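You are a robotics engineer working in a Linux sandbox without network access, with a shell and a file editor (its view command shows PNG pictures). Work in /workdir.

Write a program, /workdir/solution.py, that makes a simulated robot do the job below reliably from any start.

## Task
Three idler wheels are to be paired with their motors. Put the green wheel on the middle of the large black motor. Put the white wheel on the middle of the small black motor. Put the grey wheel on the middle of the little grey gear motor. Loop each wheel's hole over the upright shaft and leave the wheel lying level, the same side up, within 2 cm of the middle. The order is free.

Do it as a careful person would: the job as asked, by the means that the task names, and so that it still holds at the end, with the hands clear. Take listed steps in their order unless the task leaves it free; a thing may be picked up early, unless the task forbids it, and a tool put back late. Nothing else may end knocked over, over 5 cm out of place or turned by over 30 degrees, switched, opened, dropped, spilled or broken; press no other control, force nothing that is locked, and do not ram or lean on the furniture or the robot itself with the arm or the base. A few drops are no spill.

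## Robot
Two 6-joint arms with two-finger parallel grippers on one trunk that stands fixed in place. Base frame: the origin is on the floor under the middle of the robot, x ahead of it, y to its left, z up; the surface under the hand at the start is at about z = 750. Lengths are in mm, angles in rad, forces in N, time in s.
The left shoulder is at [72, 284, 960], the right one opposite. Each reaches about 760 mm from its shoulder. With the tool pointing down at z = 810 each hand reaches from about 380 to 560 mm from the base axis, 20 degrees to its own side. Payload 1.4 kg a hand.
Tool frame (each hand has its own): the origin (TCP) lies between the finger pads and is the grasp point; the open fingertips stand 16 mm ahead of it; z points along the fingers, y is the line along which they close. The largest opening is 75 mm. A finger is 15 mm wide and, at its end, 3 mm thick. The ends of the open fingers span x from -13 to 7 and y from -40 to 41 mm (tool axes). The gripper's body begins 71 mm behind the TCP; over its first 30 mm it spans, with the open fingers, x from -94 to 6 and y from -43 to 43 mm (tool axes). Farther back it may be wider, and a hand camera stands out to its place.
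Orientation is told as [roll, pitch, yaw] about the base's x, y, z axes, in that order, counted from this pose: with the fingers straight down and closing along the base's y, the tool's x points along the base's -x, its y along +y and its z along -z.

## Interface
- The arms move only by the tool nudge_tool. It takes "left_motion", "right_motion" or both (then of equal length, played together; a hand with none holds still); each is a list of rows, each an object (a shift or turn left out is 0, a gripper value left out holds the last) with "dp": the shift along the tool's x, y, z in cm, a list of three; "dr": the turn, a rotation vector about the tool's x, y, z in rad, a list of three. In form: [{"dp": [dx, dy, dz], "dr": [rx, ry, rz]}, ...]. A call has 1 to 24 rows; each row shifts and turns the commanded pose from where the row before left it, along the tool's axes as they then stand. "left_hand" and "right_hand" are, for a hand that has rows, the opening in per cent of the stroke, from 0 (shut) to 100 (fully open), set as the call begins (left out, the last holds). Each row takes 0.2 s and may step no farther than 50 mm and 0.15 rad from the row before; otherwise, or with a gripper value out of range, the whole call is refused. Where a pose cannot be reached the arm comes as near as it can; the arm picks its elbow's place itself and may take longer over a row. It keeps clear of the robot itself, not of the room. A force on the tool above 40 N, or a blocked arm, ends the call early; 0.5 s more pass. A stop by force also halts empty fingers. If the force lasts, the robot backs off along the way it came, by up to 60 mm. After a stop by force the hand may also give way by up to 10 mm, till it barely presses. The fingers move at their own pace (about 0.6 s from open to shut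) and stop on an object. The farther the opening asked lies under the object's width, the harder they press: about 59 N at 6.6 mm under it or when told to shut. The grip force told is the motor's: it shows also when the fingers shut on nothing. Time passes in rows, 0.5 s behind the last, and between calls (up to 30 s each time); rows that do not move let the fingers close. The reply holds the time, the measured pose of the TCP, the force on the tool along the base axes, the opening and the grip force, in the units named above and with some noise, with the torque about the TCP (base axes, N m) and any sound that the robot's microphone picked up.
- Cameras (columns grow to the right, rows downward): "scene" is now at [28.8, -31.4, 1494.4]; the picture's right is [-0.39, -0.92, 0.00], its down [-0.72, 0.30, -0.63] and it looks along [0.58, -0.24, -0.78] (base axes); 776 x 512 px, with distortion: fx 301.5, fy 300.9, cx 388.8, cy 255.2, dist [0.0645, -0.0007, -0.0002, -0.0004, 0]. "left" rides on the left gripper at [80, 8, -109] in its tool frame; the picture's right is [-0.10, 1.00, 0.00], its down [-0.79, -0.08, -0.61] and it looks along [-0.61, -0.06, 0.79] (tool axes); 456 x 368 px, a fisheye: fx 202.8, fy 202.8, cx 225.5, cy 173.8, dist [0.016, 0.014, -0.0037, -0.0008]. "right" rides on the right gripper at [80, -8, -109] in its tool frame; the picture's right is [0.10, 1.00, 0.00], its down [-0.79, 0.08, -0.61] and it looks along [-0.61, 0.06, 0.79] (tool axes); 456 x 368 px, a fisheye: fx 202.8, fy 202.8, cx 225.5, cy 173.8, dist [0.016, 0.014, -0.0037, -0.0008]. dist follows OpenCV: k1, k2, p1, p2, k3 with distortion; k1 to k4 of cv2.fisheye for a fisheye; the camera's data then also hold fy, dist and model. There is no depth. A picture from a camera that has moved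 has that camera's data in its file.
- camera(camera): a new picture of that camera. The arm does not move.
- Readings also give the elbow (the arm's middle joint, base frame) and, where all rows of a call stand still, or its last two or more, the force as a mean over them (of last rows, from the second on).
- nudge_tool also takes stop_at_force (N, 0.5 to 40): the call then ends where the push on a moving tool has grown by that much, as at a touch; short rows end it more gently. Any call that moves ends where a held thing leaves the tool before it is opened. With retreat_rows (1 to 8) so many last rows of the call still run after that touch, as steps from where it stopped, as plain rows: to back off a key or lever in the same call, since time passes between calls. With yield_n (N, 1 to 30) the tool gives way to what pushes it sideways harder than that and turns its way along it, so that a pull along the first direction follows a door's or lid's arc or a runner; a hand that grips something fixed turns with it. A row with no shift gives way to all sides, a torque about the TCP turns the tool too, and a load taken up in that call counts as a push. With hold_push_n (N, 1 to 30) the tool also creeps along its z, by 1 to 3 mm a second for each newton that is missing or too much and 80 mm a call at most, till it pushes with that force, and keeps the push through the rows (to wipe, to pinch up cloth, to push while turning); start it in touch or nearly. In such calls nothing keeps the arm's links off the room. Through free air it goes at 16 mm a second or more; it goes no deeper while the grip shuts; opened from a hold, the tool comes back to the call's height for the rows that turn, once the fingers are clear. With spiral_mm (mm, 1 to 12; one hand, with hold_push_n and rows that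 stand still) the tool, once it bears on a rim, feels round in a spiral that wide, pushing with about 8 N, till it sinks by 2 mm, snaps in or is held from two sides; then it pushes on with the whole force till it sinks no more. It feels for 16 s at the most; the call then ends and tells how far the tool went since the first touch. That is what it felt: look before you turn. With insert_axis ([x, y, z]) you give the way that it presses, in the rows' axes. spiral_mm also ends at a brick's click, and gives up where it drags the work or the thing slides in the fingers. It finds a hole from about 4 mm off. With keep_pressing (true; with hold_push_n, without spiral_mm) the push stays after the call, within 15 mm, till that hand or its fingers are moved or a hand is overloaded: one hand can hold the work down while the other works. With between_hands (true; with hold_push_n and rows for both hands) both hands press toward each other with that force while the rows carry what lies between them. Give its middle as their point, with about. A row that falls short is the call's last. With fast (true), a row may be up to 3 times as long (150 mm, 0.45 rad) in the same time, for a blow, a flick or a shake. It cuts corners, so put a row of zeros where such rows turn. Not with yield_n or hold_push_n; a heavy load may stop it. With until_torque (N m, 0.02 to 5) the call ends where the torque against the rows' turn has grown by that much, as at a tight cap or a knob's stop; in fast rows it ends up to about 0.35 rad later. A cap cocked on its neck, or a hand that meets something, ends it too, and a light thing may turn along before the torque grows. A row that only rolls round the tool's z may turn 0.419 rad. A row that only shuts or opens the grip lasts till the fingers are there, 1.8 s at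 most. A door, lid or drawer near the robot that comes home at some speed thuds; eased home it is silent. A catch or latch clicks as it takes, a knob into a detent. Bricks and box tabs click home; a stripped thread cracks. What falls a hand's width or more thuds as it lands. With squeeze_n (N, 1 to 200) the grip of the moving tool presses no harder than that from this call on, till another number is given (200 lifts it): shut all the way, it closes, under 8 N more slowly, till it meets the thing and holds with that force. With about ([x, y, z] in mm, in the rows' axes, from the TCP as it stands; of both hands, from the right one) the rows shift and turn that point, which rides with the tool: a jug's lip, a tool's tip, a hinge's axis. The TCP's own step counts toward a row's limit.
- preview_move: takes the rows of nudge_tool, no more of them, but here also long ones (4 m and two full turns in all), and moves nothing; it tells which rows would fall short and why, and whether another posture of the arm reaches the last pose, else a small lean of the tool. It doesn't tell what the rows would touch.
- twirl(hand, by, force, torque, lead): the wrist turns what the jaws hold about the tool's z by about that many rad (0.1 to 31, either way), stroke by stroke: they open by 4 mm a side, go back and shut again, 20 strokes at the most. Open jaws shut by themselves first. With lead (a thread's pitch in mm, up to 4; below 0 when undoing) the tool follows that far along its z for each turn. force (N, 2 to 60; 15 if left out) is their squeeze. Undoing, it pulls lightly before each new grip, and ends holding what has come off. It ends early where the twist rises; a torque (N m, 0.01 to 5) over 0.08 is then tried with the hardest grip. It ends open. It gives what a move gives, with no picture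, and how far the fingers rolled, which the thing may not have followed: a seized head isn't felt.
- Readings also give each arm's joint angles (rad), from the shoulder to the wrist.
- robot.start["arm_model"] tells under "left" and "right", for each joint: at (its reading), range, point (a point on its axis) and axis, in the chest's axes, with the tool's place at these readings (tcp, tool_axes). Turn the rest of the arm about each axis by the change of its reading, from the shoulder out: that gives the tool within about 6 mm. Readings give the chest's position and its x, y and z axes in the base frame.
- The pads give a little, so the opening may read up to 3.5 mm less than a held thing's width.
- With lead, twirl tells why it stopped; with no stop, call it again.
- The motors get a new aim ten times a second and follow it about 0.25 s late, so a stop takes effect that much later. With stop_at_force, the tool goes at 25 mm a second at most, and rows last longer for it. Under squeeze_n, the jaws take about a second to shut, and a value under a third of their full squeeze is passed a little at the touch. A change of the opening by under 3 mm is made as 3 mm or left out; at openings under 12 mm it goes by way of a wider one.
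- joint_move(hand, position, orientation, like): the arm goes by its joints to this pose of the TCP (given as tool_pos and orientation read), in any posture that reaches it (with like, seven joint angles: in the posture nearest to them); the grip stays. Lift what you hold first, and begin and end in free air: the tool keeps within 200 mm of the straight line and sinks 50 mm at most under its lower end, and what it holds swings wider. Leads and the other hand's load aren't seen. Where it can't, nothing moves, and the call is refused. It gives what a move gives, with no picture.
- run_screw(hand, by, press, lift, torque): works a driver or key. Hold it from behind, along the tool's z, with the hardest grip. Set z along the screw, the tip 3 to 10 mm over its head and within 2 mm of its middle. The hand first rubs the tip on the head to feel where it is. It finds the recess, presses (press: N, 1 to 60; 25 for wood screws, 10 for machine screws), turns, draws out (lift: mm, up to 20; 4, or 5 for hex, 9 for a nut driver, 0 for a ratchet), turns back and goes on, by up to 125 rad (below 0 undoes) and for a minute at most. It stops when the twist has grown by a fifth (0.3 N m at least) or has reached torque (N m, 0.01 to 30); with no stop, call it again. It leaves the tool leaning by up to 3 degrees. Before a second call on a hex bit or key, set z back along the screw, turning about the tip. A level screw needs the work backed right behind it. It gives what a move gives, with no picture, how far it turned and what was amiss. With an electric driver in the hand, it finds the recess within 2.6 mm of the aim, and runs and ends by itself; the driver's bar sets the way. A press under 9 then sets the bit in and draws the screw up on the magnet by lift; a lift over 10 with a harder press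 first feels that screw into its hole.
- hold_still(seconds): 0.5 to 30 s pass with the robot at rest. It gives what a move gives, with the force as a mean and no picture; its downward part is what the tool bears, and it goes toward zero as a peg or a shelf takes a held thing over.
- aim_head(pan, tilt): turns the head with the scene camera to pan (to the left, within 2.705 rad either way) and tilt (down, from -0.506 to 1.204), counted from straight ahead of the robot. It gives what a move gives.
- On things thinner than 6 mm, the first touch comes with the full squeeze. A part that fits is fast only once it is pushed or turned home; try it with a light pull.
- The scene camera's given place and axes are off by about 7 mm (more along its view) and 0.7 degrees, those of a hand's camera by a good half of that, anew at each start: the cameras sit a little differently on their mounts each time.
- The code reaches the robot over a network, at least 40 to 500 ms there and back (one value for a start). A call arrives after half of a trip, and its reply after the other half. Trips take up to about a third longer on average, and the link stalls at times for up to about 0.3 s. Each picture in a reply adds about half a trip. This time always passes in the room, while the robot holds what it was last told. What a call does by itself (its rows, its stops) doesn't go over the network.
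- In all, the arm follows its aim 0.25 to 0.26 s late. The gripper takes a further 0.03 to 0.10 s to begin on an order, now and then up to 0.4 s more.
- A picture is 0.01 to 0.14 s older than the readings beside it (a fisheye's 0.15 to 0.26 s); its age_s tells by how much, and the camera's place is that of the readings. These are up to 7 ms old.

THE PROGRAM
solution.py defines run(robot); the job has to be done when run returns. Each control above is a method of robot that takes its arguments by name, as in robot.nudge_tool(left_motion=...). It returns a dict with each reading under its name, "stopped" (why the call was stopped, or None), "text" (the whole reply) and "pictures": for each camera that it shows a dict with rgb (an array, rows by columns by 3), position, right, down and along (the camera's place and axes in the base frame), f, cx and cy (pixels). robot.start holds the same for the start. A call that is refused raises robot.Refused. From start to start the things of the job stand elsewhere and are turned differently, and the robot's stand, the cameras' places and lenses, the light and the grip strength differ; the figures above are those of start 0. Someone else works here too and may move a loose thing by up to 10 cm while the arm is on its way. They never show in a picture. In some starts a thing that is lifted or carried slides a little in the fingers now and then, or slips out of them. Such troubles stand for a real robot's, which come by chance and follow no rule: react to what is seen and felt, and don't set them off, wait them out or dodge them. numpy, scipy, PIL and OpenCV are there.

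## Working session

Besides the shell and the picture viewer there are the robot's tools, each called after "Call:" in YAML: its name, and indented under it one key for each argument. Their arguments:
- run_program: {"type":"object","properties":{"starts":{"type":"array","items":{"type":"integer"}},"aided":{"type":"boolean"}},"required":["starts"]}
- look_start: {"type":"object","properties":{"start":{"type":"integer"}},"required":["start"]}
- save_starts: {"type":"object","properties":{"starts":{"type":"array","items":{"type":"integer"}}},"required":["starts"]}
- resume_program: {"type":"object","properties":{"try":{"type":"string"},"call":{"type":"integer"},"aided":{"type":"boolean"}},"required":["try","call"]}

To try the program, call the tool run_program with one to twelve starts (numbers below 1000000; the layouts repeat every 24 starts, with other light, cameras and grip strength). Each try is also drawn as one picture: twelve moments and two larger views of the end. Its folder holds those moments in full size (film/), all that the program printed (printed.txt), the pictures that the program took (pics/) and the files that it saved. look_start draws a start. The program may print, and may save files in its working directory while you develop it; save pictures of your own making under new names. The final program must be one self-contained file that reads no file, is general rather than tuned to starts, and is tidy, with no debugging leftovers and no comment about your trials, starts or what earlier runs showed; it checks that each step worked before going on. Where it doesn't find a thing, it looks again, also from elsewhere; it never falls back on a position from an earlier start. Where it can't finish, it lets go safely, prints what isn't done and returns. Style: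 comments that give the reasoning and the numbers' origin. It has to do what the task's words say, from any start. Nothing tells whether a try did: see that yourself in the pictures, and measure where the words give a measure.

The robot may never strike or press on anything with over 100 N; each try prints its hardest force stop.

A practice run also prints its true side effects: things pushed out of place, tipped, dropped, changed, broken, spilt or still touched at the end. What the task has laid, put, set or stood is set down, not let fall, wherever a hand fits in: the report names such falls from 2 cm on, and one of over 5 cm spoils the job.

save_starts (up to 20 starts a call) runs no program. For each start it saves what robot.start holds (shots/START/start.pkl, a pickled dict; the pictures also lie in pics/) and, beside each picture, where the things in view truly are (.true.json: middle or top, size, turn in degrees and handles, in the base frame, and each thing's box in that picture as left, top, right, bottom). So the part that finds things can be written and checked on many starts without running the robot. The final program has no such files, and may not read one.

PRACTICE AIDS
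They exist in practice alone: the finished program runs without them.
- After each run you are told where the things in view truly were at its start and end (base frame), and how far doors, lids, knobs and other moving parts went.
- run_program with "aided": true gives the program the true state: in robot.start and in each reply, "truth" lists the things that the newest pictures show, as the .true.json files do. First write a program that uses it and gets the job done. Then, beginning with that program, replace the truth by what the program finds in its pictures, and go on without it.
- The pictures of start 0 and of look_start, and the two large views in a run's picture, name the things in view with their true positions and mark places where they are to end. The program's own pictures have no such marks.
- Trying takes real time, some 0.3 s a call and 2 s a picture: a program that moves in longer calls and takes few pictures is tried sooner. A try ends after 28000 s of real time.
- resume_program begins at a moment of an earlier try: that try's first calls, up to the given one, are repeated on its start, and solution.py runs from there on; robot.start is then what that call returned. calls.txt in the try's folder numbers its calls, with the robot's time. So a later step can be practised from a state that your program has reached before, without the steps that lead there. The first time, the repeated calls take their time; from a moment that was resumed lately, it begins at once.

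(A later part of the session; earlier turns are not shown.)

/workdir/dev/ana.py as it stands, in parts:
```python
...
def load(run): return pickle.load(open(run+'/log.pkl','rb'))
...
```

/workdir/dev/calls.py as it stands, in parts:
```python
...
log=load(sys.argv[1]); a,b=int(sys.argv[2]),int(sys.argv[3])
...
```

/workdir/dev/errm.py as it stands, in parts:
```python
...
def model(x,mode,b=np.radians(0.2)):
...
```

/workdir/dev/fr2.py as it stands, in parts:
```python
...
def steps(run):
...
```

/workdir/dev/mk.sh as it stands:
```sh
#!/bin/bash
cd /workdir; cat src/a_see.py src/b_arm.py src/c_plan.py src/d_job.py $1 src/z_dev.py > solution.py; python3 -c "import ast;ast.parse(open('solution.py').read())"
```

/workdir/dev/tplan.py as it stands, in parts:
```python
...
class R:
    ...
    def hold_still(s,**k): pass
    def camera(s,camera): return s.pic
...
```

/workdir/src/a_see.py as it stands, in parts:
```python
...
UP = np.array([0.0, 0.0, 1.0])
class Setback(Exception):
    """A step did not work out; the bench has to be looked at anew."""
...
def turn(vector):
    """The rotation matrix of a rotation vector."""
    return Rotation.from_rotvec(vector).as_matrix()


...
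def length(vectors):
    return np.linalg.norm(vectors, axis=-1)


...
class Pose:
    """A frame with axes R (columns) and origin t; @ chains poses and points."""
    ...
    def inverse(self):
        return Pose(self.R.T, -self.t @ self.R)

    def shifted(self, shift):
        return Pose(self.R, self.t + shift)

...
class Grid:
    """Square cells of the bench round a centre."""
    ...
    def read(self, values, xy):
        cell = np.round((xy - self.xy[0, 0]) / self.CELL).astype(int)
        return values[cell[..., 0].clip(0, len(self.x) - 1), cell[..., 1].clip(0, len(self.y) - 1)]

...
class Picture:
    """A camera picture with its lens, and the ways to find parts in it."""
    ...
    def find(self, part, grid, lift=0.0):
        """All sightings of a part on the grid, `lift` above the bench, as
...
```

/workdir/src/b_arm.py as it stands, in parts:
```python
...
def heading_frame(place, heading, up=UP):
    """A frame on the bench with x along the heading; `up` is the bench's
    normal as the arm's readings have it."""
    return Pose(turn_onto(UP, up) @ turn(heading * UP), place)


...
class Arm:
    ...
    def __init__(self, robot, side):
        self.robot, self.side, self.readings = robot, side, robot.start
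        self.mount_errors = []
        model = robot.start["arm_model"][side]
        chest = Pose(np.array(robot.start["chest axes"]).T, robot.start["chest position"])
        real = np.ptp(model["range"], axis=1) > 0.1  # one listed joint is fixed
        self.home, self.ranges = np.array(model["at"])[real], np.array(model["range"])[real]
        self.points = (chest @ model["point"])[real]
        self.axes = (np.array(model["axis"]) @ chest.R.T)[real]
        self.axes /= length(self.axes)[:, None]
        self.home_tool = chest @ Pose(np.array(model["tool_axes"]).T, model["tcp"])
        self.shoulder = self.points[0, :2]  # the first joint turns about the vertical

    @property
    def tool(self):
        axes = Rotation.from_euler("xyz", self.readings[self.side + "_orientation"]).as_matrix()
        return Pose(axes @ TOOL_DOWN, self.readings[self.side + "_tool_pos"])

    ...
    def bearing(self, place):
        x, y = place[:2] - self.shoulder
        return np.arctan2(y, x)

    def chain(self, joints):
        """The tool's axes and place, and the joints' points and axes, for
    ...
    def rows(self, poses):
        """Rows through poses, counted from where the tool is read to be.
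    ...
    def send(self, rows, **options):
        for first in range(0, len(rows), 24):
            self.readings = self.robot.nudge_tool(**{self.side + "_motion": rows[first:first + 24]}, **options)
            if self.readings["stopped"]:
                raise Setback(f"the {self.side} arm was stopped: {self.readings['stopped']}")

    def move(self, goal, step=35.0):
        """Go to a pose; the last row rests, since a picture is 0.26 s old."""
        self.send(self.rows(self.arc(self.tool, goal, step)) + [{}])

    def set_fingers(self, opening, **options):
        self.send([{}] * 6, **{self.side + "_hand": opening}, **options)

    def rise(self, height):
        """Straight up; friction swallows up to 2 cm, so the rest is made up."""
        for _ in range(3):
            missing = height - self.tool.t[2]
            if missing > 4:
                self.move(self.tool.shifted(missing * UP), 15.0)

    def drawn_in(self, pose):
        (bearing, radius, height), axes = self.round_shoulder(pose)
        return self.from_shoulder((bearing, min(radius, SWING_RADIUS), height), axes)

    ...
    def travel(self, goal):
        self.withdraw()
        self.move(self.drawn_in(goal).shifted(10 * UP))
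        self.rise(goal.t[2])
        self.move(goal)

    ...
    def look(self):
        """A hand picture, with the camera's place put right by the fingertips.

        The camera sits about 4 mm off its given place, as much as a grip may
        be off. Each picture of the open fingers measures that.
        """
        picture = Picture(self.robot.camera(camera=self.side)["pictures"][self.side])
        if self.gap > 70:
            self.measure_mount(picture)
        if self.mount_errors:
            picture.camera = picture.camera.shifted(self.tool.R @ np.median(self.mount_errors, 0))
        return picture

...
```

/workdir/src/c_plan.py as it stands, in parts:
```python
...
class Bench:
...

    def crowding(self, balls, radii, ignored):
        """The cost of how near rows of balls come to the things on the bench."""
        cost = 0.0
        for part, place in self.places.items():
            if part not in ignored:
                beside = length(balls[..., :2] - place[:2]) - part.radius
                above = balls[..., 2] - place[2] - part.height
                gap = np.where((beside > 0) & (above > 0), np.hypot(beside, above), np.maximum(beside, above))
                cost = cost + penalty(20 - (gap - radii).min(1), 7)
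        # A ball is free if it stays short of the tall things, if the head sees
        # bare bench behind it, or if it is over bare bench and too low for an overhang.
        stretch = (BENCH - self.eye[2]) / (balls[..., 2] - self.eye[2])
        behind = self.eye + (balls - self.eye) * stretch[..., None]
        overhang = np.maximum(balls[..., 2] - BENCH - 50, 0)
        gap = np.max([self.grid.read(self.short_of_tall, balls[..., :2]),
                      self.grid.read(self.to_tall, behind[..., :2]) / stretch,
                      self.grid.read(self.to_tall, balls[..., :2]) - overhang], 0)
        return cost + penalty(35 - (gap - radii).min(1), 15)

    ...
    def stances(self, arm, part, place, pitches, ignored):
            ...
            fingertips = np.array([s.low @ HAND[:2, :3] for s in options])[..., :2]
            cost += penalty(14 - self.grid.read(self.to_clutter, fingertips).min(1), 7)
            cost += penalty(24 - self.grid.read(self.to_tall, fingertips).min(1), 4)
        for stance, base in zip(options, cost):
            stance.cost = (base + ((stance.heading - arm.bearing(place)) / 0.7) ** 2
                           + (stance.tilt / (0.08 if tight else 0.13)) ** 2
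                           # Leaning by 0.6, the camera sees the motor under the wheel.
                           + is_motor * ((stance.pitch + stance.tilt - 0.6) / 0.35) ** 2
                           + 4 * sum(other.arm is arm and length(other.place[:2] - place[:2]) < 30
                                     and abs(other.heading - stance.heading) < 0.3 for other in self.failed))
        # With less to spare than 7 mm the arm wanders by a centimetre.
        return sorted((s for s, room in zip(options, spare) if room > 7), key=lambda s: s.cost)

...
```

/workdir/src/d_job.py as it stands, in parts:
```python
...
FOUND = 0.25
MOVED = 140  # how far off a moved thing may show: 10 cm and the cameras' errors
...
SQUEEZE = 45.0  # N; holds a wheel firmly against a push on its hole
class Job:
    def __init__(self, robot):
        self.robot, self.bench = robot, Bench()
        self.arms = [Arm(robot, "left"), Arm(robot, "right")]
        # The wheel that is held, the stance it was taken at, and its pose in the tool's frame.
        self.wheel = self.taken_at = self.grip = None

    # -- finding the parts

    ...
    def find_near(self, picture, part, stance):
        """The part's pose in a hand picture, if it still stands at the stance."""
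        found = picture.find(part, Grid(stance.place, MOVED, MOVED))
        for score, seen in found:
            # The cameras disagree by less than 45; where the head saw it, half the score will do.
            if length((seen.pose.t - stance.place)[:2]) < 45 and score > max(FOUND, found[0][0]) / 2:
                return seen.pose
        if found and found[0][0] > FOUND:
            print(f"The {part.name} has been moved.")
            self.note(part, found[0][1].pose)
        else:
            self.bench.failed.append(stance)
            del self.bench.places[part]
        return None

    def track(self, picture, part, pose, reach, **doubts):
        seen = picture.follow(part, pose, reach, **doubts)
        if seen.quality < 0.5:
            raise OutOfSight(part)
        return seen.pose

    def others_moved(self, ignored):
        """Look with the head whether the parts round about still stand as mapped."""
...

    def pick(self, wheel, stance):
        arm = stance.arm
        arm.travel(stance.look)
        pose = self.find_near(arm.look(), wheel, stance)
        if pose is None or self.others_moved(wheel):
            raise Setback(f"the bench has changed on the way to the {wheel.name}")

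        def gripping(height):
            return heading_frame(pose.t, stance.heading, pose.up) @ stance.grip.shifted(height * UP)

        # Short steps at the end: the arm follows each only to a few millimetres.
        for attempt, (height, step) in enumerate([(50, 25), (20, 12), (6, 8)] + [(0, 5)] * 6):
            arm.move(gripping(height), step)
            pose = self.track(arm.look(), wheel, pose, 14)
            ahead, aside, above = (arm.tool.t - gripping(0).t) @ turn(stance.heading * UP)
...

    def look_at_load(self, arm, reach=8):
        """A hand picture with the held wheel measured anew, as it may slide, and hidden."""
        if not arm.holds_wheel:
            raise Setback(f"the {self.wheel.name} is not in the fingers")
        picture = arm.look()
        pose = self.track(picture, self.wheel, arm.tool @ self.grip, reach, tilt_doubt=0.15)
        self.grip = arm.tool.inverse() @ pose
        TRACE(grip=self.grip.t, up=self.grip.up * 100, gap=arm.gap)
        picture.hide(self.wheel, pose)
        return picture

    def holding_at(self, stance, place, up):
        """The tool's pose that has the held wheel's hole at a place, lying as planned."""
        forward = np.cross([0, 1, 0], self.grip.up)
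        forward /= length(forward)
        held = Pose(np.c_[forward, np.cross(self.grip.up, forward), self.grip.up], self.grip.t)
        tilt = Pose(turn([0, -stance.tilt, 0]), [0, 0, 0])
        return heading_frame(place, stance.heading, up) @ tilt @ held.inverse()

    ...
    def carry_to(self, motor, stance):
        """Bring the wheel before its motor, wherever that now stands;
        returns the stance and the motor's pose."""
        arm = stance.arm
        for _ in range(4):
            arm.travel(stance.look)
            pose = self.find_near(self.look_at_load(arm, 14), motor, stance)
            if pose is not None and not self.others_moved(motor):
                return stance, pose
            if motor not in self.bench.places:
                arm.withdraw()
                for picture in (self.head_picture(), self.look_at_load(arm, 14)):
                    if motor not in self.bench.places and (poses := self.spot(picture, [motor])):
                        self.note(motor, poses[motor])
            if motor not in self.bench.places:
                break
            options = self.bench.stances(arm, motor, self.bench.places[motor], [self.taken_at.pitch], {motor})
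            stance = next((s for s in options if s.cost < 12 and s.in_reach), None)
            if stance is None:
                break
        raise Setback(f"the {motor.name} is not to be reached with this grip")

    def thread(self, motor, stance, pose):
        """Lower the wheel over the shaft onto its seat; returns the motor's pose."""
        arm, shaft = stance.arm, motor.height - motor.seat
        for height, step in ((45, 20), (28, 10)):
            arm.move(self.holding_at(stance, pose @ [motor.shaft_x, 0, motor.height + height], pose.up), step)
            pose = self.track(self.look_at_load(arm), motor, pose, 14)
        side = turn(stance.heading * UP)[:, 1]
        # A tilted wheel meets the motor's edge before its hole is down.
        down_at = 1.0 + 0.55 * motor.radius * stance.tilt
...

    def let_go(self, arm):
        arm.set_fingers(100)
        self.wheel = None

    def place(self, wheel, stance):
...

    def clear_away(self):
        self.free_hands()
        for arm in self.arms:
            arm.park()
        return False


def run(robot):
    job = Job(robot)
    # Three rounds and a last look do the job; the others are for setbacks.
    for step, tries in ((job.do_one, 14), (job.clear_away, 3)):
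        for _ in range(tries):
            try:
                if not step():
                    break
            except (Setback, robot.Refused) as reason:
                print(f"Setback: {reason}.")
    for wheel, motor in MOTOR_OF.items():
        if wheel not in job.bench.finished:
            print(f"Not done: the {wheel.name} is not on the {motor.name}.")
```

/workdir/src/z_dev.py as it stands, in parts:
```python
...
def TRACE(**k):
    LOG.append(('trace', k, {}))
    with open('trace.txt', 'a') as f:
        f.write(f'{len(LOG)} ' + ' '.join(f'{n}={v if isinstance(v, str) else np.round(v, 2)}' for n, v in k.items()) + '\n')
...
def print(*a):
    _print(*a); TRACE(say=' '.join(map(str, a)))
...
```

```bash
cd /workdir && grep -n "pick=\|say=\|wheel=" runs/015_start41/trace.txt | cut -d: -f2- | head -50; for r in runs/01[45]*; do grep -c "pick=" $r/trace.txt; done | xargs; cat dev/calls.py; python3 -c "
import pickle,numpy as np
s=pickle.load(open('runs/015_start41/log.pkl','rb'))[0][2]; m=s['arm_model']['left']
print(np.round(m['point']),np.round(m['axis'],2),m['range'])"
```

```text
11 wheel=white wheel arm=right pitch=0.56 turns=[0. 0.] tilt=0.0 cost=[0.   0.01] r=[449.19 504.37]
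18 pick=[-3.36 -3.84 50.24]
21 pick=[ 7.890e+00 -2.000e-02  2.522e+01]
24 pick=[0.5  0.48 5.77]
27 pick=[-1.67 -0.26 -0.18]
76 say=The white wheel lies on the small motor.
86 wheel=grey wheel arm=left pitch=0.8 turns=[0. 0.] tilt=0.0 cost=[0.45 0.8 ] r=[440.68 616.59]
93 say=Setback: the grey wheel is not where it just was.
106 wheel=grey wheel arm=left pitch=0.8 turns=[0. 0.] tilt=0.0 cost=[0.45 0.84] r=[495.53 617.89]
113 pick=[ -1.   -10.51  49.99]
116 pick=[ 5.32  5.2  24.02]
119 pick=[-2.13  6.16  9.02]
122 pick=[ 1.82 -6.45 -2.48]
125 pick=[ 1.15 -6.31 -3.89]
128 pick=[-2.97  5.79 -2.01]
131 pick=[-7.34  6.17 -1.08]
134 pick=[-12.61  -2.02   3.85]
137 pick=[ 1.51 -3.92  5.87]
138 say=Setback: the fingers did not get round the grey wheel.
151 wheel=grey wheel arm=left pitch=0.8 turns=[-0.5  0. ] tilt=0.0 cost=[0.96 0.84] r=[495.52 617.87]
158 pick=[-1.69 -5.71 49.43]
161 pick=[ 6.64 -0.5  23.98]
164 pick=[0.62 0.58 6.72]
167 pick=[-1.06  0.49 -0.16]
313 say=The grey wheel lies on the gear motor.
324 wheel=green wheel arm=right pitch=0.72 turns=[-1.  0.] tilt=0.0 cost=[3.   0.12] r=[489.79 326.64]
331 pick=[ 2.97 -1.78 49.65]
334 pick=[ 4.38  3.46 25.79]
337 pick=[-0.96 -1.17  7.27]
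340 pick=[-1.82 -1.35 -0.5 ]
397 say=The green wheel lies on the large motor.
16 16 12 12 12 12 12 13 12 12 12 76 14 12 12 12 21 12 12 12 16 13
import sys; sys.path.insert(0,'dev')
from ana import *
log=load(sys.argv[1]); a,b=int(sys.argv[2]),int(sys.argv[3])
for i,(n,k,r) in enumerate(log[a:b],a):
    if n=='trace': print(i,'   ',' '.join(f'{x}={v if isinstance(v,str) else np.round(v,1)}' for x,v in k.items())[:150]); continue
    if n=='nudge_tool':
        s='left' if 'left_motion' in k else 'right'
        print(i,s[0],len(k[s+'_motion']),'pos',np.round(r[s+'_tool_pos']),'F',np.round(r[s+'_ft_force']),'gap',r[s+'_finger_gap'],(r['stopped'] or '')[:30])
    elif n=='camera': print(i,'cam',k['camera'])
[[ 60. 300. -41.]
 [ 74. 285.   0.]
 [ 74. 285.   0.]
 [142. 213. 244.]
 [314.  31. 215.]
 [342.   2. 141.]
 [315.  30. 106.]] [[ 0.    0.   -1.  ]
 [ 0.73  0.69  0.  ]
 [ 0.    0.    0.  ]
 [ 0.73  0.69  0.  ]
 [ 0.73  0.69  0.  ]
 [ 0.69 -0.73  0.01]
 [-0.01  0.    1.  ]] [[-2.58309, 3.01942], [-1.53589, 2.05949], [0.0, 0.0], [0.03491, 3.05433], [-1.53589, 1.53589], [0.03491, 3.10669], [-2.05949, 2.05949]]
```

```bash
cd /workdir && python3 - <<'E'
p='src/b_arm.py'; s=open(p).read()
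s=s.replace('''        real = np.ptp(model["range"], axis=1) > 0.1  # one listed joint is fixed
''','''        self.real = real = np.ptp(model["range"], axis=1) > 0.1  # one listed joint is fixed
''')
s=s.replace('''        self.shoulder = self.points[0, :2]  # the first joint turns about the vertical
''','''        self.shoulder = self.points[0, :2]  # the first joint turns about the vertical
        self.mount = self.tool.inverse() @ robot.start["pictures"][side]["position"]
''')
s=s.replace('''    def drawn_in(self, pose):
''','''    def swing_up(self, height):
        """Lift by the shoulder alone. When all joints turn back, friction frees
        them one by one, and what the tool presses on is dragged sideways."""
        _, _, points, axes = self.chain(np.array([self.readings[self.side + "_joint angles"]])[:, self.real])
        point, axis = points[0, 1], axes[0, 1]
        angle = height / np.cross(axis, self.tool.t - point)[2]
        turns = [turn(share * angle * axis) for share in np.linspace(0.2, 1, 5)]
        self.send(self.rows([Pose(R, point - R @ point) @ self.tool for R in turns]) + [{}])

    def drawn_in(self, pose):
''')
s=s.replace('''        picture = Picture(self.robot.camera(camera=self.side)["pictures"][self.side])
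        if self.gap > 70:
''','''        for _ in range(3):
            picture = Picture(self.robot.camera(camera=self.side)["pictures"][self.side])
            if length(picture.camera.t - self.tool @ self.mount) < 2.5:
                break
            # The arm has crept on since its last reading, so the picture may lag.
            self.readings = self.robot.hold_still(seconds=0.5)
        if self.gap > 70:
''')
open(p,'w').write(s)

p='src/c_plan.py'; s=open(p).read()
s=s.replace('''                           + 4 * sum(other.arm is arm and length(other.place[:2] - place[:2]) < 30
                                     and abs(other.heading - stance.heading) < 0.3 for other in self.failed))
''','''                           + 4 * sum(other.arm is arm and abs(other.heading - stance.heading) < 0.3
                                     for other in self.failures_at(place)))
''')
s=s.replace('''    def crowding(self''','''    def failures_at(self, place):
        return [stance for stance in self.failed if length(stance.place[:2] - place[:2]) < 30]

    def crowding(self''')
open(p,'w').write(s)

p='src/d_job.py'; s=open(p).read()
s=s.replace('''        self.wheel = self.taken_at = self.grip = None
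''','''        self.wheel = self.taken_at = self.grip = None
        self.stance = None  # the one that an arm has last gone to
''')
s=s.replace('''        found = picture.find(part, Grid(stance.place, MOVED, MOVED))
        for score, seen in found:
            # The cameras disagree by less than 45; where the head saw it, half the score will do.
            if length((seen.pose.t - stance.place)[:2]) < 45 and score > max(FOUND, found[0][0]) / 2:
                return seen.pose
''','''        found = picture.find(part, Grid(stance.place, MOVED, MOVED))
        # Head and hand mostly disagree by less than 45; by more, if a part keeps seeming moved.
        doubt = 45 + 20 * len(self.bench.failures_at(stance.place))
        for score, seen in found:
            # Where the head saw it, half the score will do.
            if length((seen.pose.t - stance.place)[:2]) < doubt and score > max(FOUND, found[0][0]) / 2:
                return seen.pose
''')
s=s.replace('''        else:
            self.bench.failed.append(stance)
            del self.bench.places[part]
        return None
''','''        else:
            del self.bench.places[part]
        return None
''')
a=s.index('    def pick(self'); b=s.index('    def look_at_load')
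s=s[:a]+'''    def go_to(self, stance):
        self.stance = stance
        stance.arm.travel(stance.look)

    def reach_round(self, wheel, stance, pose):
        """Lower the open fingers to both sides of the wheel; returns its pose."""
        arm, held_up = stance.arm, 0.0

        def gripping(height):
            return heading_frame(pose.t, stance.heading, pose.up) @ stance.grip.shifted(height * UP)

        # Short steps at the end: the arm follows each only to a few millimetres.
        for count, (height, step) in enumerate([(50, 25), (20, 12), (6, 8)] + [(0, 5)] * 5):
            arm.move(gripping(height), step)
            pose = self.track(arm.look(), wheel, pose, 14)
            ahead, aside, above = (arm.tool.t - gripping(0).t) @ turn(stance.heading * UP)
            TRACE(pick=[ahead, aside, above])
            # The pads are 15 mm wide, the rim 12 high, the jaws 19 wider than the wheel.
            slack = 1.0 if count < 5 else 1.6
            if abs(ahead) < 3 * slack and abs(aside) < 7 and above < 2.5 * slack:
                return pose
            held_up += (above - height) * (height < 12)
            if held_up > 16:  # more than friction explains: a finger stands on something
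                break
        raise Setback(f"the fingers did not get round the {wheel.name}")

    def pick(self, wheel, stance):
        arm = stance.arm
        self.go_to(stance)
        pose = self.find_near(arm.look(), wheel, stance)
        if pose is None or self.others_moved(wheel):
            raise Setback(f"the bench has changed on the way to the {wheel.name}")
        pose = self.reach_round(wheel, stance, pose)
        self.grip = arm.tool.inverse() @ pose
        self.grip.t[1] = 0  # the jaws bring it to their middle
        self.wheel, self.taken_at = wheel, stance
        del self.bench.places[wheel]
        arm.set_fingers(0, squeeze_n=SQUEEZE)
        self.look_at_load(arm, 14)

'''+s[b:]
s=s.replace('''            arm.travel(stance.look)
            pose = self.find_near(self.look_at_load(arm, 14), motor, stance)
            if pose is not None and not self.others_moved(motor):
                return stance, pose
''','''            self.go_to(stance)
            pose = self.find_near(self.look_at_load(arm, 14), motor, stance)
            if pose is not None and not self.others_moved(motor):
                return stance, pose
            if pose is None:
                self.bench.failed.append(stance)
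''')
s=s.replace('''            stance = next((s for s in options if s.cost < 12 and s.in_reach), None)
''','''            stance = next((s for s in options if s.cost < max(12, stance.cost + 5) and s.in_reach), None)
''')
a=s.index('    def thread(self'); b=s.index('    def let_go')
s=s[:a]+'''    def lower(self, motor, stance, pose, aim):
        """Bring the wheel down the shaft's line, `aim` beside it, in short steps.

        Returns whether it has reached its seat, and the motor's pose. The force
        reading is too rough for this; a touch shows in that the wheel stays
        behind the command, which presses with about 1.5 N for each millimetre.
        """
        arm, side = stance.arm, turn(stance.heading * UP)[:, 1]
        # A tilted wheel meets the motor's edge before its hole is down.
        down_at = 1.0 + 0.55 * motor.radius * stance.tilt
        pressed, waits = 0.0, 0
        for _ in range(30):
            way = pose @ [motor.shaft_x, 0, motor.seat] + aim - (arm.tool @ self.grip).t
            left = -way @ pose.up  # down to the seat
            over = left - (motor.height - motor.seat)  # down to the shaft's tip
            aside = way + left * pose.up
            touching = abs(over) < 2 or left < down_at + 4
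            pressed = max(pressed + left, 0) if touching else 0.0
            TRACE(aim=length(aim), over=over, left=left, aside=(aside - aim) @ turn(stance.heading * UP), pressed=pressed)
            if left < down_at or pressed > 6.5:
                return over < -2, pose
            shift = 0.7 * aside * (not touching)
            if over > 9:
                down = min(over - 5, 7)
                # The first joint sticks most; it is eased into line while there is room.
                if over < 24 and abs(aside @ side) > 0.45 * motor.play and waits < 8:
                    down, waits = 0.5, waits + 1
                    shift += 0.4 * np.sign(aside @ side) * side
            elif over > 2 and length(aside) > 0.7 * motor.play:
                down = 1.5
            elif over > -2:
                down = max(over, 0) + 3.5
            else:
                down = min(left + 1, 10)
            arm.move(arm.tool.shifted(shift - down * pose.up), 5)
            pressed += down - left
            # Close up the wheel hides much of the motor, so its tilt and yaw are kept.
            doubts = dict(tilt_doubt=0.05) if over > 22 else dict(tilt_doubt=0.01, yaw_doubt=0.03)
            pose = self.track(self.look_at_load(arm), motor, pose, 8, **doubts)
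        return False, pose

    def thread(self, motor, stance, pose):
        """Get the wheel over the shaft and onto its seat; returns the motor's pose."""
        arm = stance.arm
        inward = -turn(arm.bearing(pose.t) * UP)[:, 0]
        # Pressing lets the hand slide outward by a millimetre or two, so it aims short.
        for short in (1.1, 1.9, 0.4, 1.1, 0.0):
            for height, step in ((45, 20), (28, 10)):
                arm.move(self.holding_at(stance, pose @ [motor.shaft_x, 0, motor.height + height], pose.up), step)
                pose = self.track(self.look_at_load(arm), motor, pose, 14)
            seated, pose = self.lower(motor, stance, pose, short * inward)
            if seated:
                return pose
            arm.swing_up(45)
        raise Setback(f"the {self.wheel.name} did not go over the shaft")

'''+s[b:]
s=s.replace('''        arm.travel(stance.look)
        arm.move(self.holding_at(stance, stance.frame''','''        self.go_to(stance)
        arm.move(self.holding_at(stance, stance.frame''')
s=s.replace('''            except (Setback, robot.Refused) as reason:
                print(f"Setback: {reason}.")
''','''            except (Setback, robot.Refused) as reason:
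                print(f"Setback: {reason}.")
                job.avoid_last_stance()
''')
s=s.replace('''    def clear_away(self):
''','''    def avoid_last_stance(self):
        """Whatever went wrong, the next plan should come from another side."""
        if self.stance:
            self.bench.failed.append(self.stance)
        self.stance = None

    def clear_away(self):
''')
open(p,'w').write(s)
E
dev/mk.sh; cat dev/sum.py
```

```text
import sys; sys.path.insert(0,'dev')
from ana import *
for run in sys.argv[1:]:
    log=load(run); print('==',run[5:]); line=''
    for i,(n,k,r) in enumerate(log):
        if n!='trace': continue
        if 'wheel' in k: print(f" {i} {k['wheel'][:5]} {k['arm'][0]} p{k['pitch']:.2f} t{k['tilt']} turn{np.round(k['turns'],1)} c{np.round(k['cost'],1)} r{np.round(k['r'])}"); st=0
        elif 'over' in k: st+=1; lastk=k
        elif 'lying' in k: print(f"   steps {st} tries {lastk['tries']} left {lastk['left']:.1f} lying {np.round(k['lying'],1)} tilt {k['tilt']:.2f}")
        elif 'say' in k and 'lies on' not in k['say']: print('  ',i,k['say'][:200])
```

```bash
cd /workdir && cat > dev/sum.py <<'E'
import sys; sys.path.insert(0,'dev')
from ana import *
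for run in sys.argv[1:]:
    log=load(run); print('==',run[5:]); line=''
    for i,(n,k,r) in enumerate(log):
        if n!='trace': continue
        if 'wheel' in k: print(f" {i} {k['wheel'][:5]} {k['arm'][0]} p{k['pitch']:.2f} t{k['tilt']} turn{np.round(k['turns'],1)} c{np.round(k['cost'],1)} r{np.round(k['r'])}"); st=0; aims=[]
        elif 'over' in k:
            st+=1; lastk=k
            if not aims or abs(aims[-1]-k['aim'])>.01: aims.append(k['aim'])
        elif 'lying' in k: print(f"   steps {st} tries {len(aims)} left {lastk['left']:.1f} lying {np.round(k['lying'],1)} tilt {k['tilt']:.2f}")
        elif 'say' in k and 'lies on' not in k['say']: print('  ',i,k['say'][:200])
E
cat > dev/gstat.py <<'E'
import sys; sys.path.insert(0,'dev')
from ana import *
for run in sys.argv[1:]:
    log=load(run); T=[]; w=None
    for n,k,r in log:
        if n=='trace' and 'wheel' in k:
            w=k['wheel']
            if w=='grey wheel': pl=k
        if n=='trace' and 'over' in k and w=='grey wheel': T.append(k)
    if not T: continue
    out=''
    for i,(a,b) in enumerate(zip(T,T[1:])):
        if a['over']>2 and b['over']<2:
            ok=any(x['over']<-2 for x in T[i+1:i+4])
            out+=f" [{a['over']:.0f}:{a['aside'][0]:.1f},{a['aside'][1]:.1f}>{b['over']:.1f}:{b['aside'][0]:.1f},{b['aside'][1]:.1f}{' IN' if ok else ''}]"
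    print(run[5:].replace('_start',' '),f"p{pl['pitch']:.2f} t{pl['tilt']} r{pl['r'][1]:.0f} tu{pl['turns'][1]:.1f}",out[:260])
E
```

```text
(no output)
```

Call:
run_program:
  starts: [107,121,108,114,115,119,96,99]

```text
start 107: the program ran to its end; ended at 264 s after 248 calls; force stops 0; side effects: none; picture: runs/016_start107/film.png
truly, at the start (base frame, mm): green idler wheel middle [609.0, -34.0, 756.0], turned -102.0 degrees; large stepper motor middle [399.0, -129.0, 775.0], turned 53.0 degrees; white idler wheel middle [385.0, 292.0, 756.0], turned 32.0 degrees; small stepper motor marked x middle [691.0, -3.0, 770.0], turned -26.0 degrees; grey idler wheel middle [581.0, 367.0, 756.0], turned -26.0 degrees; small gear motor middle [603.0, 180.0, 763.0], turned -29.0 degrees; tight bore of the white idler wheel middle [385.0, 292.0, 758.0], slid to 0.0 (shut 0.0, open 5.0); black cable clip middle [384.0, 82.0, 755.0], turned 63.0 degrees; brown prototype board middle [400.0, 23.0, 752.0], turned 59.0 degrees; boom signal wire middle [585.0, -433.0, 980.0]; boom upper link middle [562.0, -539.0, 987.0], turned to -0.0 degrees (shut 0.0, open 20.0); gear motor shaft middle [604.0, 182.0, 783.0], turned to 0.0 degrees (shut 0.0, open 360.0); boom forearm middle [567.0, -508.0, 1056.0], turned to 0.0 degrees (shut 0.0, open 25.0); boom servo wire middle [597.0, -438.0, 966.0]; boom video cable middle [631.0, -444.0, 980.0]; boom turntable middle [607.0, -449.0, 852.0], turned to -0.0 degrees (shut 0.0, open 20.0)
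truly, at the end (base frame, mm): green idler wheel middle [396.0, -133.0, 807.0], turned -101.0 degrees; large stepper motor middle [399.0, -129.0, 775.0], turned 53.0 degrees; white idler wheel middle [686.0, -2.0, 796.0], turned -29.0 degrees; small stepper motor marked x middle [690.0, -4.0, 770.0], turned -26.0 degrees; grey idler wheel middle [608.0, 182.0, 779.0], turned -46.0 degrees; small gear motor middle [606.0, 181.0, 763.0], turned -30.0 degrees; boom upper link middle [562.0, -539.0, 987.0], turned to -0.0 degrees (shut 0.0, open 20.0); boom forearm middle [567.0, -508.0, 1056.0], turned to 0.0 degrees (shut 0.0, open 25.0); boom signal wire middle [585.0, -433.0, 980.0]; water bottle middle [360.0, -800.0, 854.0], turned 90.0 degrees; boom servo wire middle [597.0, -438.0, 966.0]; tight bore of the green idler wheel middle [396.0, -133.0, 809.0], slid to 0.0 (shut 0.0, open 5.0); large stepper motor shaft middle [396.0, -133.0, 809.0], turned to -0.0 degrees (shut 0.0, open 360.0); boom turntable middle [607.0, -449.0, 852.0], turned to -0.0 degrees (shut 0.0, open 20.0); boom video cable middle [631.0, -444.0, 980.0]
truly, parts that move: tight bore of the white idler wheel slides from 0 (shut) to 5 (open) mm: 0 at the start, 0 to 0 on the way, 0 at the end; boom upper link turns from 0 (shut) to 20 (open) degrees: -0 at the start, -0 to -0 on the way, -0 at the end; gear motor shaft turns from 0 (shut) to 360 (open) degrees: 0 at the start, 0 to 0 on the way, -0 at the end; boom forearm turns from 0 (shut) to 25 (open) degrees: 0 at the start, 0 to 0 on the way, 0 at the end; boom turntable turns from 0 (shut) to 20 (open) degrees: -0 at the start, -0 to -0 on the way, -0 at the end; large stepper motor shaft turns from 0 (shut) to 360 (open) degrees: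 0 at the start, 0 to 0 on the way, -0 at the end; camera head turns from 0 (shut) to 40 (open) degrees: 0 at the start, 0 to 0 on the way, 0 at the end; lens focus ring turns from 0 (shut) to 120 (open) degrees: 0 at the start, 0 to 0 on the way, 0 at the end
The green wheel lies on the large motor.
Setback: the white wheel is not where it just was.
The white wheel lies on the small motor.
The grey wheel lies on the gear motor.

start 121: the program ran to its end; ended at 242 s after 171 calls; force stops 0; side effects: none; picture: runs/016_start121/film.png
truly, at the start (base frame, mm): green idler wheel middle [576.0, -126.0, 756.0], turned -7.0 degrees; large stepper motor middle [325.0, 48.0, 775.0], turned 91.0 degrees; white idler wheel middle [467.0, 89.0, 756.0], turned 73.0 degrees; small stepper motor marked x middle [575.0, -48.0, 770.0], turned 46.0 degrees; grey idler wheel middle [522.0, 275.0, 756.0], turned 162.0 degrees; small gear motor middle [673.0, 134.0, 763.0], turned 83.0 degrees; large stepper motor shaft middle [325.0, 43.0, 809.0], turned to 0.0 degrees (shut 0.0, open 360.0); bottle cap middle [360.0, -700.0, 966.0], turned 90.0 degrees; boom upper link middle [562.0, -439.0, 987.0], turned to -0.0 degrees (shut 0.0, open 20.0); water bottle middle [360.0, -700.0, 854.0], turned 90.0 degrees; black cable clip middle [384.0, 58.0, 755.0], turned 63.0 degrees; boom forearm middle [567.0, -408.0, 1056.0], turned to 0.0 degrees (shut 0.0, open 25.0); brown prototype board middle [400.0, 0.0, 752.0], turned 59.0 degrees; boom signal wire middle [585.0, -333.0, 980.0]; red link wire middle [617.0, -492.0, 822.0]; boom servo wire middle [597.0, -338.0, 966.0]
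truly, at the end (base frame, mm): green idler wheel middle [324.0, 41.0, 807.0], turned 13.0 degrees; large stepper motor middle [325.0, 48.0, 775.0], turned 91.0 degrees; white idler wheel middle [573.0, -51.0, 796.0], turned 67.0 degrees; small stepper motor marked x middle [575.0, -48.0, 770.0], turned 46.0 degrees; grey idler wheel middle [672.0, 134.0, 779.0], turned 149.0 degrees; small gear motor middle [673.0, 133.0, 763.0], turned 83.0 degrees; water bottle middle [360.0, -700.0, 854.0], turned 90.0 degrees; boom upper link middle [562.0, -439.0, 987.0], turned to -0.0 degrees (shut 0.0, open 20.0); boom forearm middle [567.0, -408.0, 1056.0], turned to 0.0 degrees (shut 0.0, open 25.0); boom signal wire middle [585.0, -333.0, 980.0]; boom servo wire middle [597.0, -338.0, 966.0]; boom turntable middle [607.0, -349.0, 852.0], turned to -0.0 degrees (shut 0.0, open 20.0); red link wire middle [617.0, -492.0, 822.0]; black base cable middle [598.0, -435.0, 781.0]
truly, parts that move: large stepper motor shaft turns from 0 (shut) to 360 (open) degrees: 0 at the start, 0 to 0 on the way, 0 at the end; boom upper link turns from 0 (shut) to 20 (open) degrees: -0 at the start, -0 to -0 on the way, -0 at the end; boom forearm turns from 0 (shut) to 25 (open) degrees: 0 at the start, 0 to 0 on the way, 0 at the end; boom turntable turns from 0 (shut) to 20 (open) degrees: -0 at the start, -0 to -0 on the way, -0 at the end; tight bore of the white idler wheel slides from 0 (shut) to 5 (open) mm: 0 at the start, 0 to 0 on the way, 0 at the end; gear motor shaft turns from 0 (shut) to 360 (open) degrees: 0 at the start, 0 to 0 on the way, 0 at the end; tight bore of the grey idler wheel slides from 0 (shut) to 5 (open) mm: 0 at the start, 0 to 0 on the way, 0 at the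 end; shaft of the small stepper motor marked x turns from 0 (shut) to 360 (open) degrees: 0 at the start, 0 to 0 on the way, 0 at the end
The white wheel lies on the small motor.
The grey wheel lies on the gear motor.
The green wheel lies on the large motor.

start 108: the program ran to its end; ended at 201 s after 175 calls; force stops 0; side effects: none; picture: runs/016_start108/film.png
truly, at the start (base frame, mm): green idler wheel middle [524.0, -244.0, 756.0], turned -161.0 degrees; large stepper motor middle [399.0, -362.0, 775.0], turned -17.0 degrees; white idler wheel middle [368.0, 49.0, 756.0], turned 36.0 degrees; small stepper motor marked x middle [740.0, -133.0, 770.0], turned -64.0 degrees; grey idler wheel middle [472.0, 81.0, 756.0], turned 142.0 degrees; small gear motor middle [589.0, -29.0, 763.0], turned 99.0 degrees; large stepper motor shaft middle [395.0, -361.0, 809.0], turned to 0.0 degrees (shut 0.0, open 360.0); yellow motor strap middle [398.0, -262.0, 752.0], turned 63.0 degrees; brown prototype board middle [400.0, -186.0, 752.0], turned 59.0 degrees; black cable clip middle [384.0, -128.0, 755.0], turned 63.0 degrees; boom signal wire middle [585.0, -333.0, 980.0]; boom servo wire middle [597.0, -338.0, 966.0]; boom upper link middle [562.0, -439.0, 987.0], turned to -0.0 degrees (shut 0.0, open 20.0); boom forearm middle [567.0, -408.0, 1056.0], turned to 0.0 degrees (shut 0.0, open 25.0); boom turntable middle [607.0, -349.0, 852.0], turned to -0.0 degrees (shut 0.0, open 20.0); boom video cable middle [631.0, -344.0, 980.0]
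truly, at the end (base frame, mm): green idler wheel middle [393.0, -362.0, 807.0], turned -163.0 degrees; large stepper motor middle [399.0, -362.0, 775.0], turned -17.0 degrees; white idler wheel middle [740.0, -128.0, 796.0], turned -12.0 degrees; small stepper motor marked x middle [740.0, -133.0, 770.0], turned -64.0 degrees; grey idler wheel middle [587.0, -30.0, 779.0], turned 110.0 degrees; small gear motor middle [589.0, -29.0, 763.0], turned 99.0 degrees; bottle cap middle [360.0, -700.0, 966.0], turned 90.0 degrees; large stepper motor shaft middle [395.0, -361.0, 809.0], turned to 0.0 degrees (shut 0.0, open 360.0); water bottle middle [360.0, -700.0, 854.0], turned 90.0 degrees; boom upper link middle [562.0, -439.0, 987.0], turned to -0.0 degrees (shut 0.0, open 20.0); yellow motor strap middle [398.0, -262.0, 752.0], turned 63.0 degrees; boom forearm middle [567.0, -408.0, 1056.0], turned to 0.0 degrees (shut 0.0, open 25.0); boom signal wire middle [585.0, -333.0, 980.0]; brown prototype board middle [400.0, -186.0, 752.0], turned 59.0 degrees; boom servo wire middle [597.0, -338.0, 966.0]; boom turntable middle [607.0, -349.0, 852.0], turned to -0.0 degrees (shut 0.0, open 20.0)
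truly, parts that move: large stepper motor shaft turns from 0 (shut) to 360 (open) degrees: 0 at the start, 0 to 0 on the way, 0 at the end; boom upper link turns from 0 (shut) to 20 (open) degrees: -0 at the start, -0 to -0 on the way, -0 at the end; boom forearm turns from 0 (shut) to 25 (open) degrees: 0 at the start, 0 to 0 on the way, 0 at the end; boom turntable turns from 0 (shut) to 20 (open) degrees: -0 at the start, -0 to -0 on the way, -0 at the end; tight bore of the green idler wheel slides from 0 (shut) to 5 (open) mm: 0 at the start, 0 to 0 on the way, 0 at the end; gear motor shaft turns from 0 (shut) to 360 (open) degrees: 0 at the start, 0 to 0 on the way, 0 at the end; tight bore of the grey idler wheel slides from 0 (shut) to 5 (open) mm: 0 at the start, 0 to 0 on the way, 0 at the end; lens focus ring turns from 0 (shut) to 120 (open) degrees: 0 at the start, 0 to 0 on the way, 0 at the end
The green wheel lies on the large motor.
The grey wheel lies on the gear motor.
The white wheel lies on the small motor.

start 114: the program ran to its end; ended at 253 s after 206 calls; force stops 0; side effects: none; picture: runs/016_start114/film.png
truly, at the start (base frame, mm): green idler wheel middle [611.0, -6.0, 756.0], turned -125.0 degrees; large stepper motor middle [416.0, -147.0, 775.0], turned -72.0 degrees; white idler wheel middle [378.0, 145.0, 756.0], turned 74.0 degrees; small stepper motor marked x middle [722.0, 68.0, 770.0], turned 2.0 degrees; grey idler wheel middle [355.0, 279.0, 756.0], turned 176.0 degrees; small gear motor middle [709.0, 177.0, 763.0], turned -86.0 degrees; large stepper motor shaft middle [415.0, -143.0, 809.0], turned to 0.0 degrees (shut 0.0, open 360.0); tight bore of the grey idler wheel middle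 [355.0, 279.0, 758.0], slid to 0.0 (shut 0.0, open 5.0); yellow motor strap middle [398.0, -62.0, 752.0], turned 63.0 degrees; tight bore of the white idler wheel middle [378.0, 145.0, 758.0], slid to 0.0 (shut 0.0, open 5.0); brown prototype board middle [400.0, 14.0, 752.0], turned 59.0 degrees; black cable clip middle [384.0, 72.0, 755.0], turned 63.0 degrees; boom signal wire middle [585.0, -383.0, 980.0]; boom servo wire middle [597.0, -388.0, 966.0]; press lever middle [666.0, 480.0, 1031.0], turned to -0.0 degrees (shut 0.0, open 125.0); boom turntable middle [607.0, -399.0, 852.0], turned to -0.0 degrees (shut 0.0, open 20.0)
truly, at the end (base frame, mm): green idler wheel middle [414.0, -142.0, 807.0], turned -129.0 degrees; large stepper motor middle [416.0, -147.0, 775.0], turned -72.0 degrees; white idler wheel middle [722.0, 69.0, 796.0], turned 95.0 degrees; small stepper motor marked x middle [723.0, 68.0, 770.0], turned 2.0 degrees; grey idler wheel middle [713.0, 177.0, 779.0], turned -161.0 degrees; small gear motor middle [710.0, 177.0, 763.0], turned -86.0 degrees; bottle cap middle [360.0, -750.0, 966.0], turned 90.0 degrees; water bottle middle [360.0, -750.0, 854.0], turned 90.0 degrees; boom upper link middle [562.0, -489.0, 987.0], turned to -0.0 degrees (shut 0.0, open 20.0); boom forearm middle [567.0, -458.0, 1056.0], turned to 0.0 degrees (shut 0.0, open 25.0); boom signal wire middle [585.0, -383.0, 980.0]; boom servo wire middle [597.0, -388.0, 966.0]; large stepper motor shaft middle [415.0, -143.0, 809.0], turned to -0.0 degrees (shut 0.0, open 360.0); tight bore of the green idler wheel middle [414.0, -142.0, 809.0], slid to 0.0 (shut 0.0, open 5.0); boom turntable middle [607.0, -399.0, 852.0], turned to -0.0 degrees (shut 0.0, open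 20.0); boom video cable middle [631.0, -394.0, 980.0]
truly, parts that move: large stepper motor shaft turns from 0 (shut) to 360 (open) degrees: 0 at the start, 0 to 0 on the way, -0 at the end; tight bore of the grey idler wheel slides from 0 (shut) to 5 (open) mm: 0 at the start, 0 to 0 on the way, 0 at the end; tight bore of the white idler wheel slides from 0 (shut) to 5 (open) mm: 0 at the start, 0 to 0 on the way, 0 at the end; press lever turns from 0 (shut) to 125 (open) degrees: -0 at the start, -0 to -0 on the way, -0 at the end; boom turntable turns from 0 (shut) to 20 (open) degrees: -0 at the start, -0 to -0 on the way, -0 at the end; boom upper link turns from 0 (shut) to 20 (open) degrees: -0 at the start, -0 to -0 on the way, -0 at the end; boom forearm turns from 0 (shut) to 25 (open) degrees: 0 at the start, 0 to 0 on the way, 0 at the end; lens focus ring turns from 0 (shut) to 120 (open) degrees: 0 at the start, 0 to 0 on the way, 0 at the end
The green wheel lies on the large motor.
Setback: the grey wheel is not where it just was.
The grey wheel lies on the gear motor.
The white wheel lies on the small motor.

start 115: the program ran to its end; ended at 248 s after 207 calls; force stops 0; side effects: none; picture: runs/016_start115/film.png
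truly, at the start (base frame, mm): green idler wheel middle [552.0, 133.0, 756.0], turned 38.0 degrees; large stepper motor middle [356.0, -34.0, 775.0], turned -166.0 degrees; white idler wheel middle [345.0, 258.0, 756.0], turned 73.0 degrees; small stepper motor marked x middle [531.0, 258.0, 770.0], turned 113.0 degrees; grey idler wheel middle [432.0, 361.0, 756.0], turned -69.0 degrees; small gear motor middle [622.0, 271.0, 763.0], turned 4.0 degrees; large stepper motor shaft middle [360.0, -33.0, 809.0], turned to 0.0 degrees (shut 0.0, open 360.0); yellow motor strap middle [348.0, 44.0, 752.0], turned 63.0 degrees; brown prototype board middle [350.0, 120.0, 752.0], turned 59.0 degrees; tight bore of the white idler wheel middle [345.0, 258.0, 758.0], slid to 0.0 (shut 0.0, open 5.0); black cable clip middle [334.0, 179.0, 755.0], turned 63.0 degrees; gear motor shaft middle [622.0, 273.0, 783.0], turned to 0.0 degrees (shut 0.0, open 360.0); press lever middle [616.0, 530.0, 1031.0], turned to -0.0 degrees (shut 0.0, open 125.0); boom signal wire middle [535.0, -333.0, 980.0]; boom servo wire middle [547.0, -338.0, 966.0]
truly, at the end (base frame, mm): green idler wheel middle [360.0, -31.0, 807.0], turned -6.0 degrees; large stepper motor middle [356.0, -34.0, 775.0], turned -166.0 degrees; white idler wheel middle [531.0, 254.0, 796.0], turned 87.0 degrees; small stepper motor marked x middle [531.0, 258.0, 770.0], turned 113.0 degrees; grey idler wheel middle [623.0, 273.0, 779.0], turned -38.0 degrees; small gear motor middle [622.0, 271.0, 763.0], turned 4.0 degrees; water bottle middle [310.0, -700.0, 854.0], turned 90.0 degrees; boom upper link middle [512.0, -439.0, 987.0], turned to -0.0 degrees (shut 0.0, open 20.0); boom forearm middle [517.0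, -408.0, 1056.0], turned to 0.0 degrees (shut 0.0, open 25.0); boom signal wire middle [535.0, -333.0, 980.0]; boom servo wire middle [547.0, -338.0, 966.0]; black cable clip middle [334.0, 179.0, 755.0], turned 63.0 degrees; boom turntable middle [557.0, -349.0, 852.0], turned to -0.0 degrees (shut 0.0, open 20.0); red link wire middle [567.0, -492.0, 822.0]; black base cable middle [548.0, -435.0, 781.0]; boom video cable middle [581.0, -344.0, 980.0]
truly, parts that move: large stepper motor shaft turns from 0 (shut) to 360 (open) degrees: 0 at the start, 0 to 0 on the way, -0 at the end; tight bore of the white idler wheel slides from 0 (shut) to 5 (open) mm: 0 at the start, 0 to 0 on the way, 0 at the end; gear motor shaft turns from 0 (shut) to 360 (open) degrees: 0 at the start, 0 to 0 on the way, 0 at the end; press lever turns from 0 (shut) to 125 (open) degrees: -0 at the start, -0 to -0 on the way, -0 at the end; boom upper link turns from 0 (shut) to 20 (open) degrees: -0 at the start, -0 to -0 on the way, -0 at the end; boom forearm turns from 0 (shut) to 25 (open) degrees: 0 at the start, 0 to 0 on the way, 0 at the end; boom turntable turns from 0 (shut) to 20 (open) degrees: -0 at the start, -0 to -0 on the way, -0 at the end; tight bore of the grey idler wheel slides from 0 (shut) to 5 (open) mm: 0 at the start, 0 to 0 on the way, 0 at the end
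Setback: the white wheel is not where it just was.
The white wheel lies on the small motor.
The green wheel lies on the large motor.
The grey wheel lies on the gear motor.

start 119: the simulator could not run this start; take another

start 96: the program ran to its end; ended at 220 s after 182 calls; force stops 0; side effects: none; picture: runs/016_start96/film.png
truly, at the start (base frame, mm): green idler wheel middle [578.0, -292.0, 756.0], turned 134.0 degrees; large stepper motor middle [343.0, -439.0, 775.0], turned -86.0 degrees; white idler wheel middle [455.0, -235.0, 756.0], turned -161.0 degrees; small stepper motor marked x middle [655.0, -190.0, 770.0], turned -94.0 degrees; grey idler wheel middle [456.0, -127.0, 756.0], turned 88.0 degrees; small gear motor middle [618.0, 26.0, 763.0], turned 99.0 degrees; boom signal wire middle [535.0, -383.0, 980.0]; brown prototype board middle [350.0, -267.0, 752.0], turned 59.0 degrees; large stepper motor shaft middle [343.0, -435.0, 809.0], turned to 0.0 degrees (shut 0.0, open 360.0); black cable clip middle [334.0, -209.0, 755.0], turned 63.0 degrees; boom servo wire middle [547.0, -388.0, 966.0]; yellow motor strap middle [348.0, -343.0, 752.0], turned 63.0 degrees; boom forearm middle [517.0, -458.0, 1056.0], turned to 0.0 degrees (shut 0.0, open 25.0); boom upper link middle [512.0, -489.0, 987.0], turned to -0.0 degrees (shut 0.0, open 20.0); boom video cable middle [581.0, -394.0, 980.0]; boom turntable middle [557.0, -399.0, 852.0], turned to -0.0 degrees (shut 0.0, open 20.0)
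truly, at the end (base frame, mm): green idler wheel middle [343.0, -434.0, 807.0], turned 180.0 degrees; large stepper motor middle [343.0, -439.0, 775.0], turned -86.0 degrees; white idler wheel middle [655.0, -186.0, 796.0], turned -161.0 degrees; small stepper motor marked x middle [655.0, -190.0, 770.0], turned -94.0 degrees; grey idler wheel middle [619.0, 25.0, 779.0], turned 125.0 degrees; small gear motor middle [620.0, 25.0, 763.0], turned 99.0 degrees; large stepper motor shaft middle [343.0, -435.0, 809.0], turned to -0.0 degrees (shut 0.0, open 360.0); yellow motor strap middle [348.0, -343.0, 752.0], turned 63.0 degrees; boom upper link middle [512.0, -489.0, 987.0], turned to -0.0 degrees (shut 0.0, open 20.0); boom forearm middle [517.0, -458.0, 1056.0], turned to 0.0 degrees (shut 0.0, open 25.0); water bottle middle [310.0, -750.0, 854.0], turned 90.0 degrees; brown prototype board middle [350.0, -267.0, 752.0], turned 59.0 degrees; boom signal wire middle [535.0, -383.0, 980.0]; boom servo wire middle [547.0, -388.0, 966.0]; black cable clip middle [334.0, -209.0, 755.0], turned 63.0 degrees; boom turntable middle [557.0, -399.0, 852.0], turned to -0.0 degrees (shut 0.0, open 20.0)
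truly, parts that move: large stepper motor shaft turns from 0 (shut) to 360 (open) degrees: 0 at the start, 0 to 0 on the way, -0 at the end; boom forearm turns from 0 (shut) to 25 (open) degrees: 0 at the start, 0 to 0 on the way, 0 at the end; boom upper link turns from 0 (shut) to 20 (open) degrees: -0 at the start, -0 to -0 on the way, -0 at the end; boom turntable turns from 0 (shut) to 20 (open) degrees: -0 at the start, -0 to -0 on the way, -0 at the end; tight bore of the grey idler wheel slides from 0 (shut) to 5 (open) mm: 0 at the start, 0 to 0 on the way, 0 at the end; gear motor shaft turns from 0 (shut) to 360 (open) degrees: 0 at the start, 0 to 0 on the way, 0 at the end; shaft of the small stepper motor marked x turns from 0 (shut) to 360 (open) degrees: -0 at the start, -0 to -0 on the way, -0 at the end; tight bore of the white idler wheel slides from 0 (shut) to 5 (open) mm: 0 at the start, 0 to 0 on the way, 0 at the end
The grey wheel lies on the gear motor.
The white wheel lies on the small motor.
The green wheel lies on the large motor.

start 99: the program ran to its end; ended at 235 s after 226 calls; force stops 0; side effects: none; picture: runs/016_start99/film.png
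truly, at the start (base frame, mm): green idler wheel middle [617.0, 306.0, 756.0], turned 21.0 degrees; large stepper motor middle [567.0, 135.0, 775.0], turned 23.0 degrees; white idler wheel middle [402.0, 416.0, 756.0], turned 23.0 degrees; small stepper motor marked x middle [539.0, 400.0, 770.0], turned -30.0 degrees; grey idler wheel middle [242.0, 369.0, 756.0], turned 5.0 degrees; small gear motor middle [489.0, 535.0, 763.0], turned -81.0 degrees; tight bore of the grey idler wheel middle [242.0, 369.0, 758.0], slid to 0.0 (shut 0.0, open 5.0); black cable clip middle [386.0, 228.0, 755.0], turned 108.0 degrees; brown prototype board middle [438.0, 198.0, 752.0], turned 104.0 degrees; yellow motor strap middle [491.0, 143.0, 752.0], turned 108.0 degrees; gear motor shaft middle [490.0, 535.0, 783.0], turned to 0.0 degrees (shut 0.0, open 360.0); boom signal wire middle [684.0, 213.0, 980.0]; boom servo wire middle [697.0, 218.0, 966.0]; lens focus ring middle [706.0, 385.0, 1041.0], turned to 0.0 degrees (shut 0.0, open 120.0); camera head middle [712.0, 339.0, 1034.0], turned to 0.0 degrees (shut 0.0, open 40.0); boom video cable middle [725.0, 238.0, 980.0]
truly, at the end (base frame, mm): green idler wheel middle [564.0, 132.0, 807.0], turned 16.0 degrees; large stepper motor middle [567.0, 135.0, 775.0], turned 23.0 degrees; white idler wheel middle [535.0, 403.0, 796.0], turned 9.0 degrees; small stepper motor marked x middle [539.0, 400.0, 770.0], turned -30.0 degrees; grey idler wheel middle [493.0, 536.0, 779.0], turned -47.0 degrees; small gear motor middle [491.0, 536.0, 763.0], turned -80.0 degrees; gear motor shaft middle [493.0, 536.0, 783.0], turned to -0.0 degrees (shut 0.0, open 360.0); black cable clip middle [386.0, 228.0, 755.0], turned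 108.0 degrees; brown prototype board middle [438.0, 198.0, 752.0], turned 104.0 degrees
truly, parts that move: tight bore of the grey idler wheel slides from 0 (shut) to 5 (open) mm: 0 at the start, 0 to 0 on the way, 0 at the end; gear motor shaft turns from 0 (shut) to 360 (open) degrees: 0 at the start, 0 to 0 on the way, -0 at the end; lens focus ring turns from 0 (shut) to 120 (open) degrees: 0 at the start, 0 to 0 on the way, 0 at the end; camera head turns from 0 (shut) to 40 (open) degrees: 0 at the start, 0 to 0 on the way, 0 at the end; press ram slides from 0 (shut) to 34 (open) mm: 0 at the start, 0 to 0 on the way, 0 at the end; boom turntable turns from 0 (shut) to 20 (open) degrees: -0 at the start, -0 to -0 on the way, -0 at the end; tight bore of the white idler wheel slides from 0 (shut) to 5 (open) mm: 0 at the start, 0 to 0 on the way, 0 at the end; large stepper motor shaft turns from 0 (shut) to 360 (open) degrees: 0 at the start, 0 to 0 on the way, 0 at the end
Setback: the white wheel is not where it just was.
The white wheel lies on the small motor.
The grey wheel lies on the gear motor.
The green wheel lies on the large motor.
```

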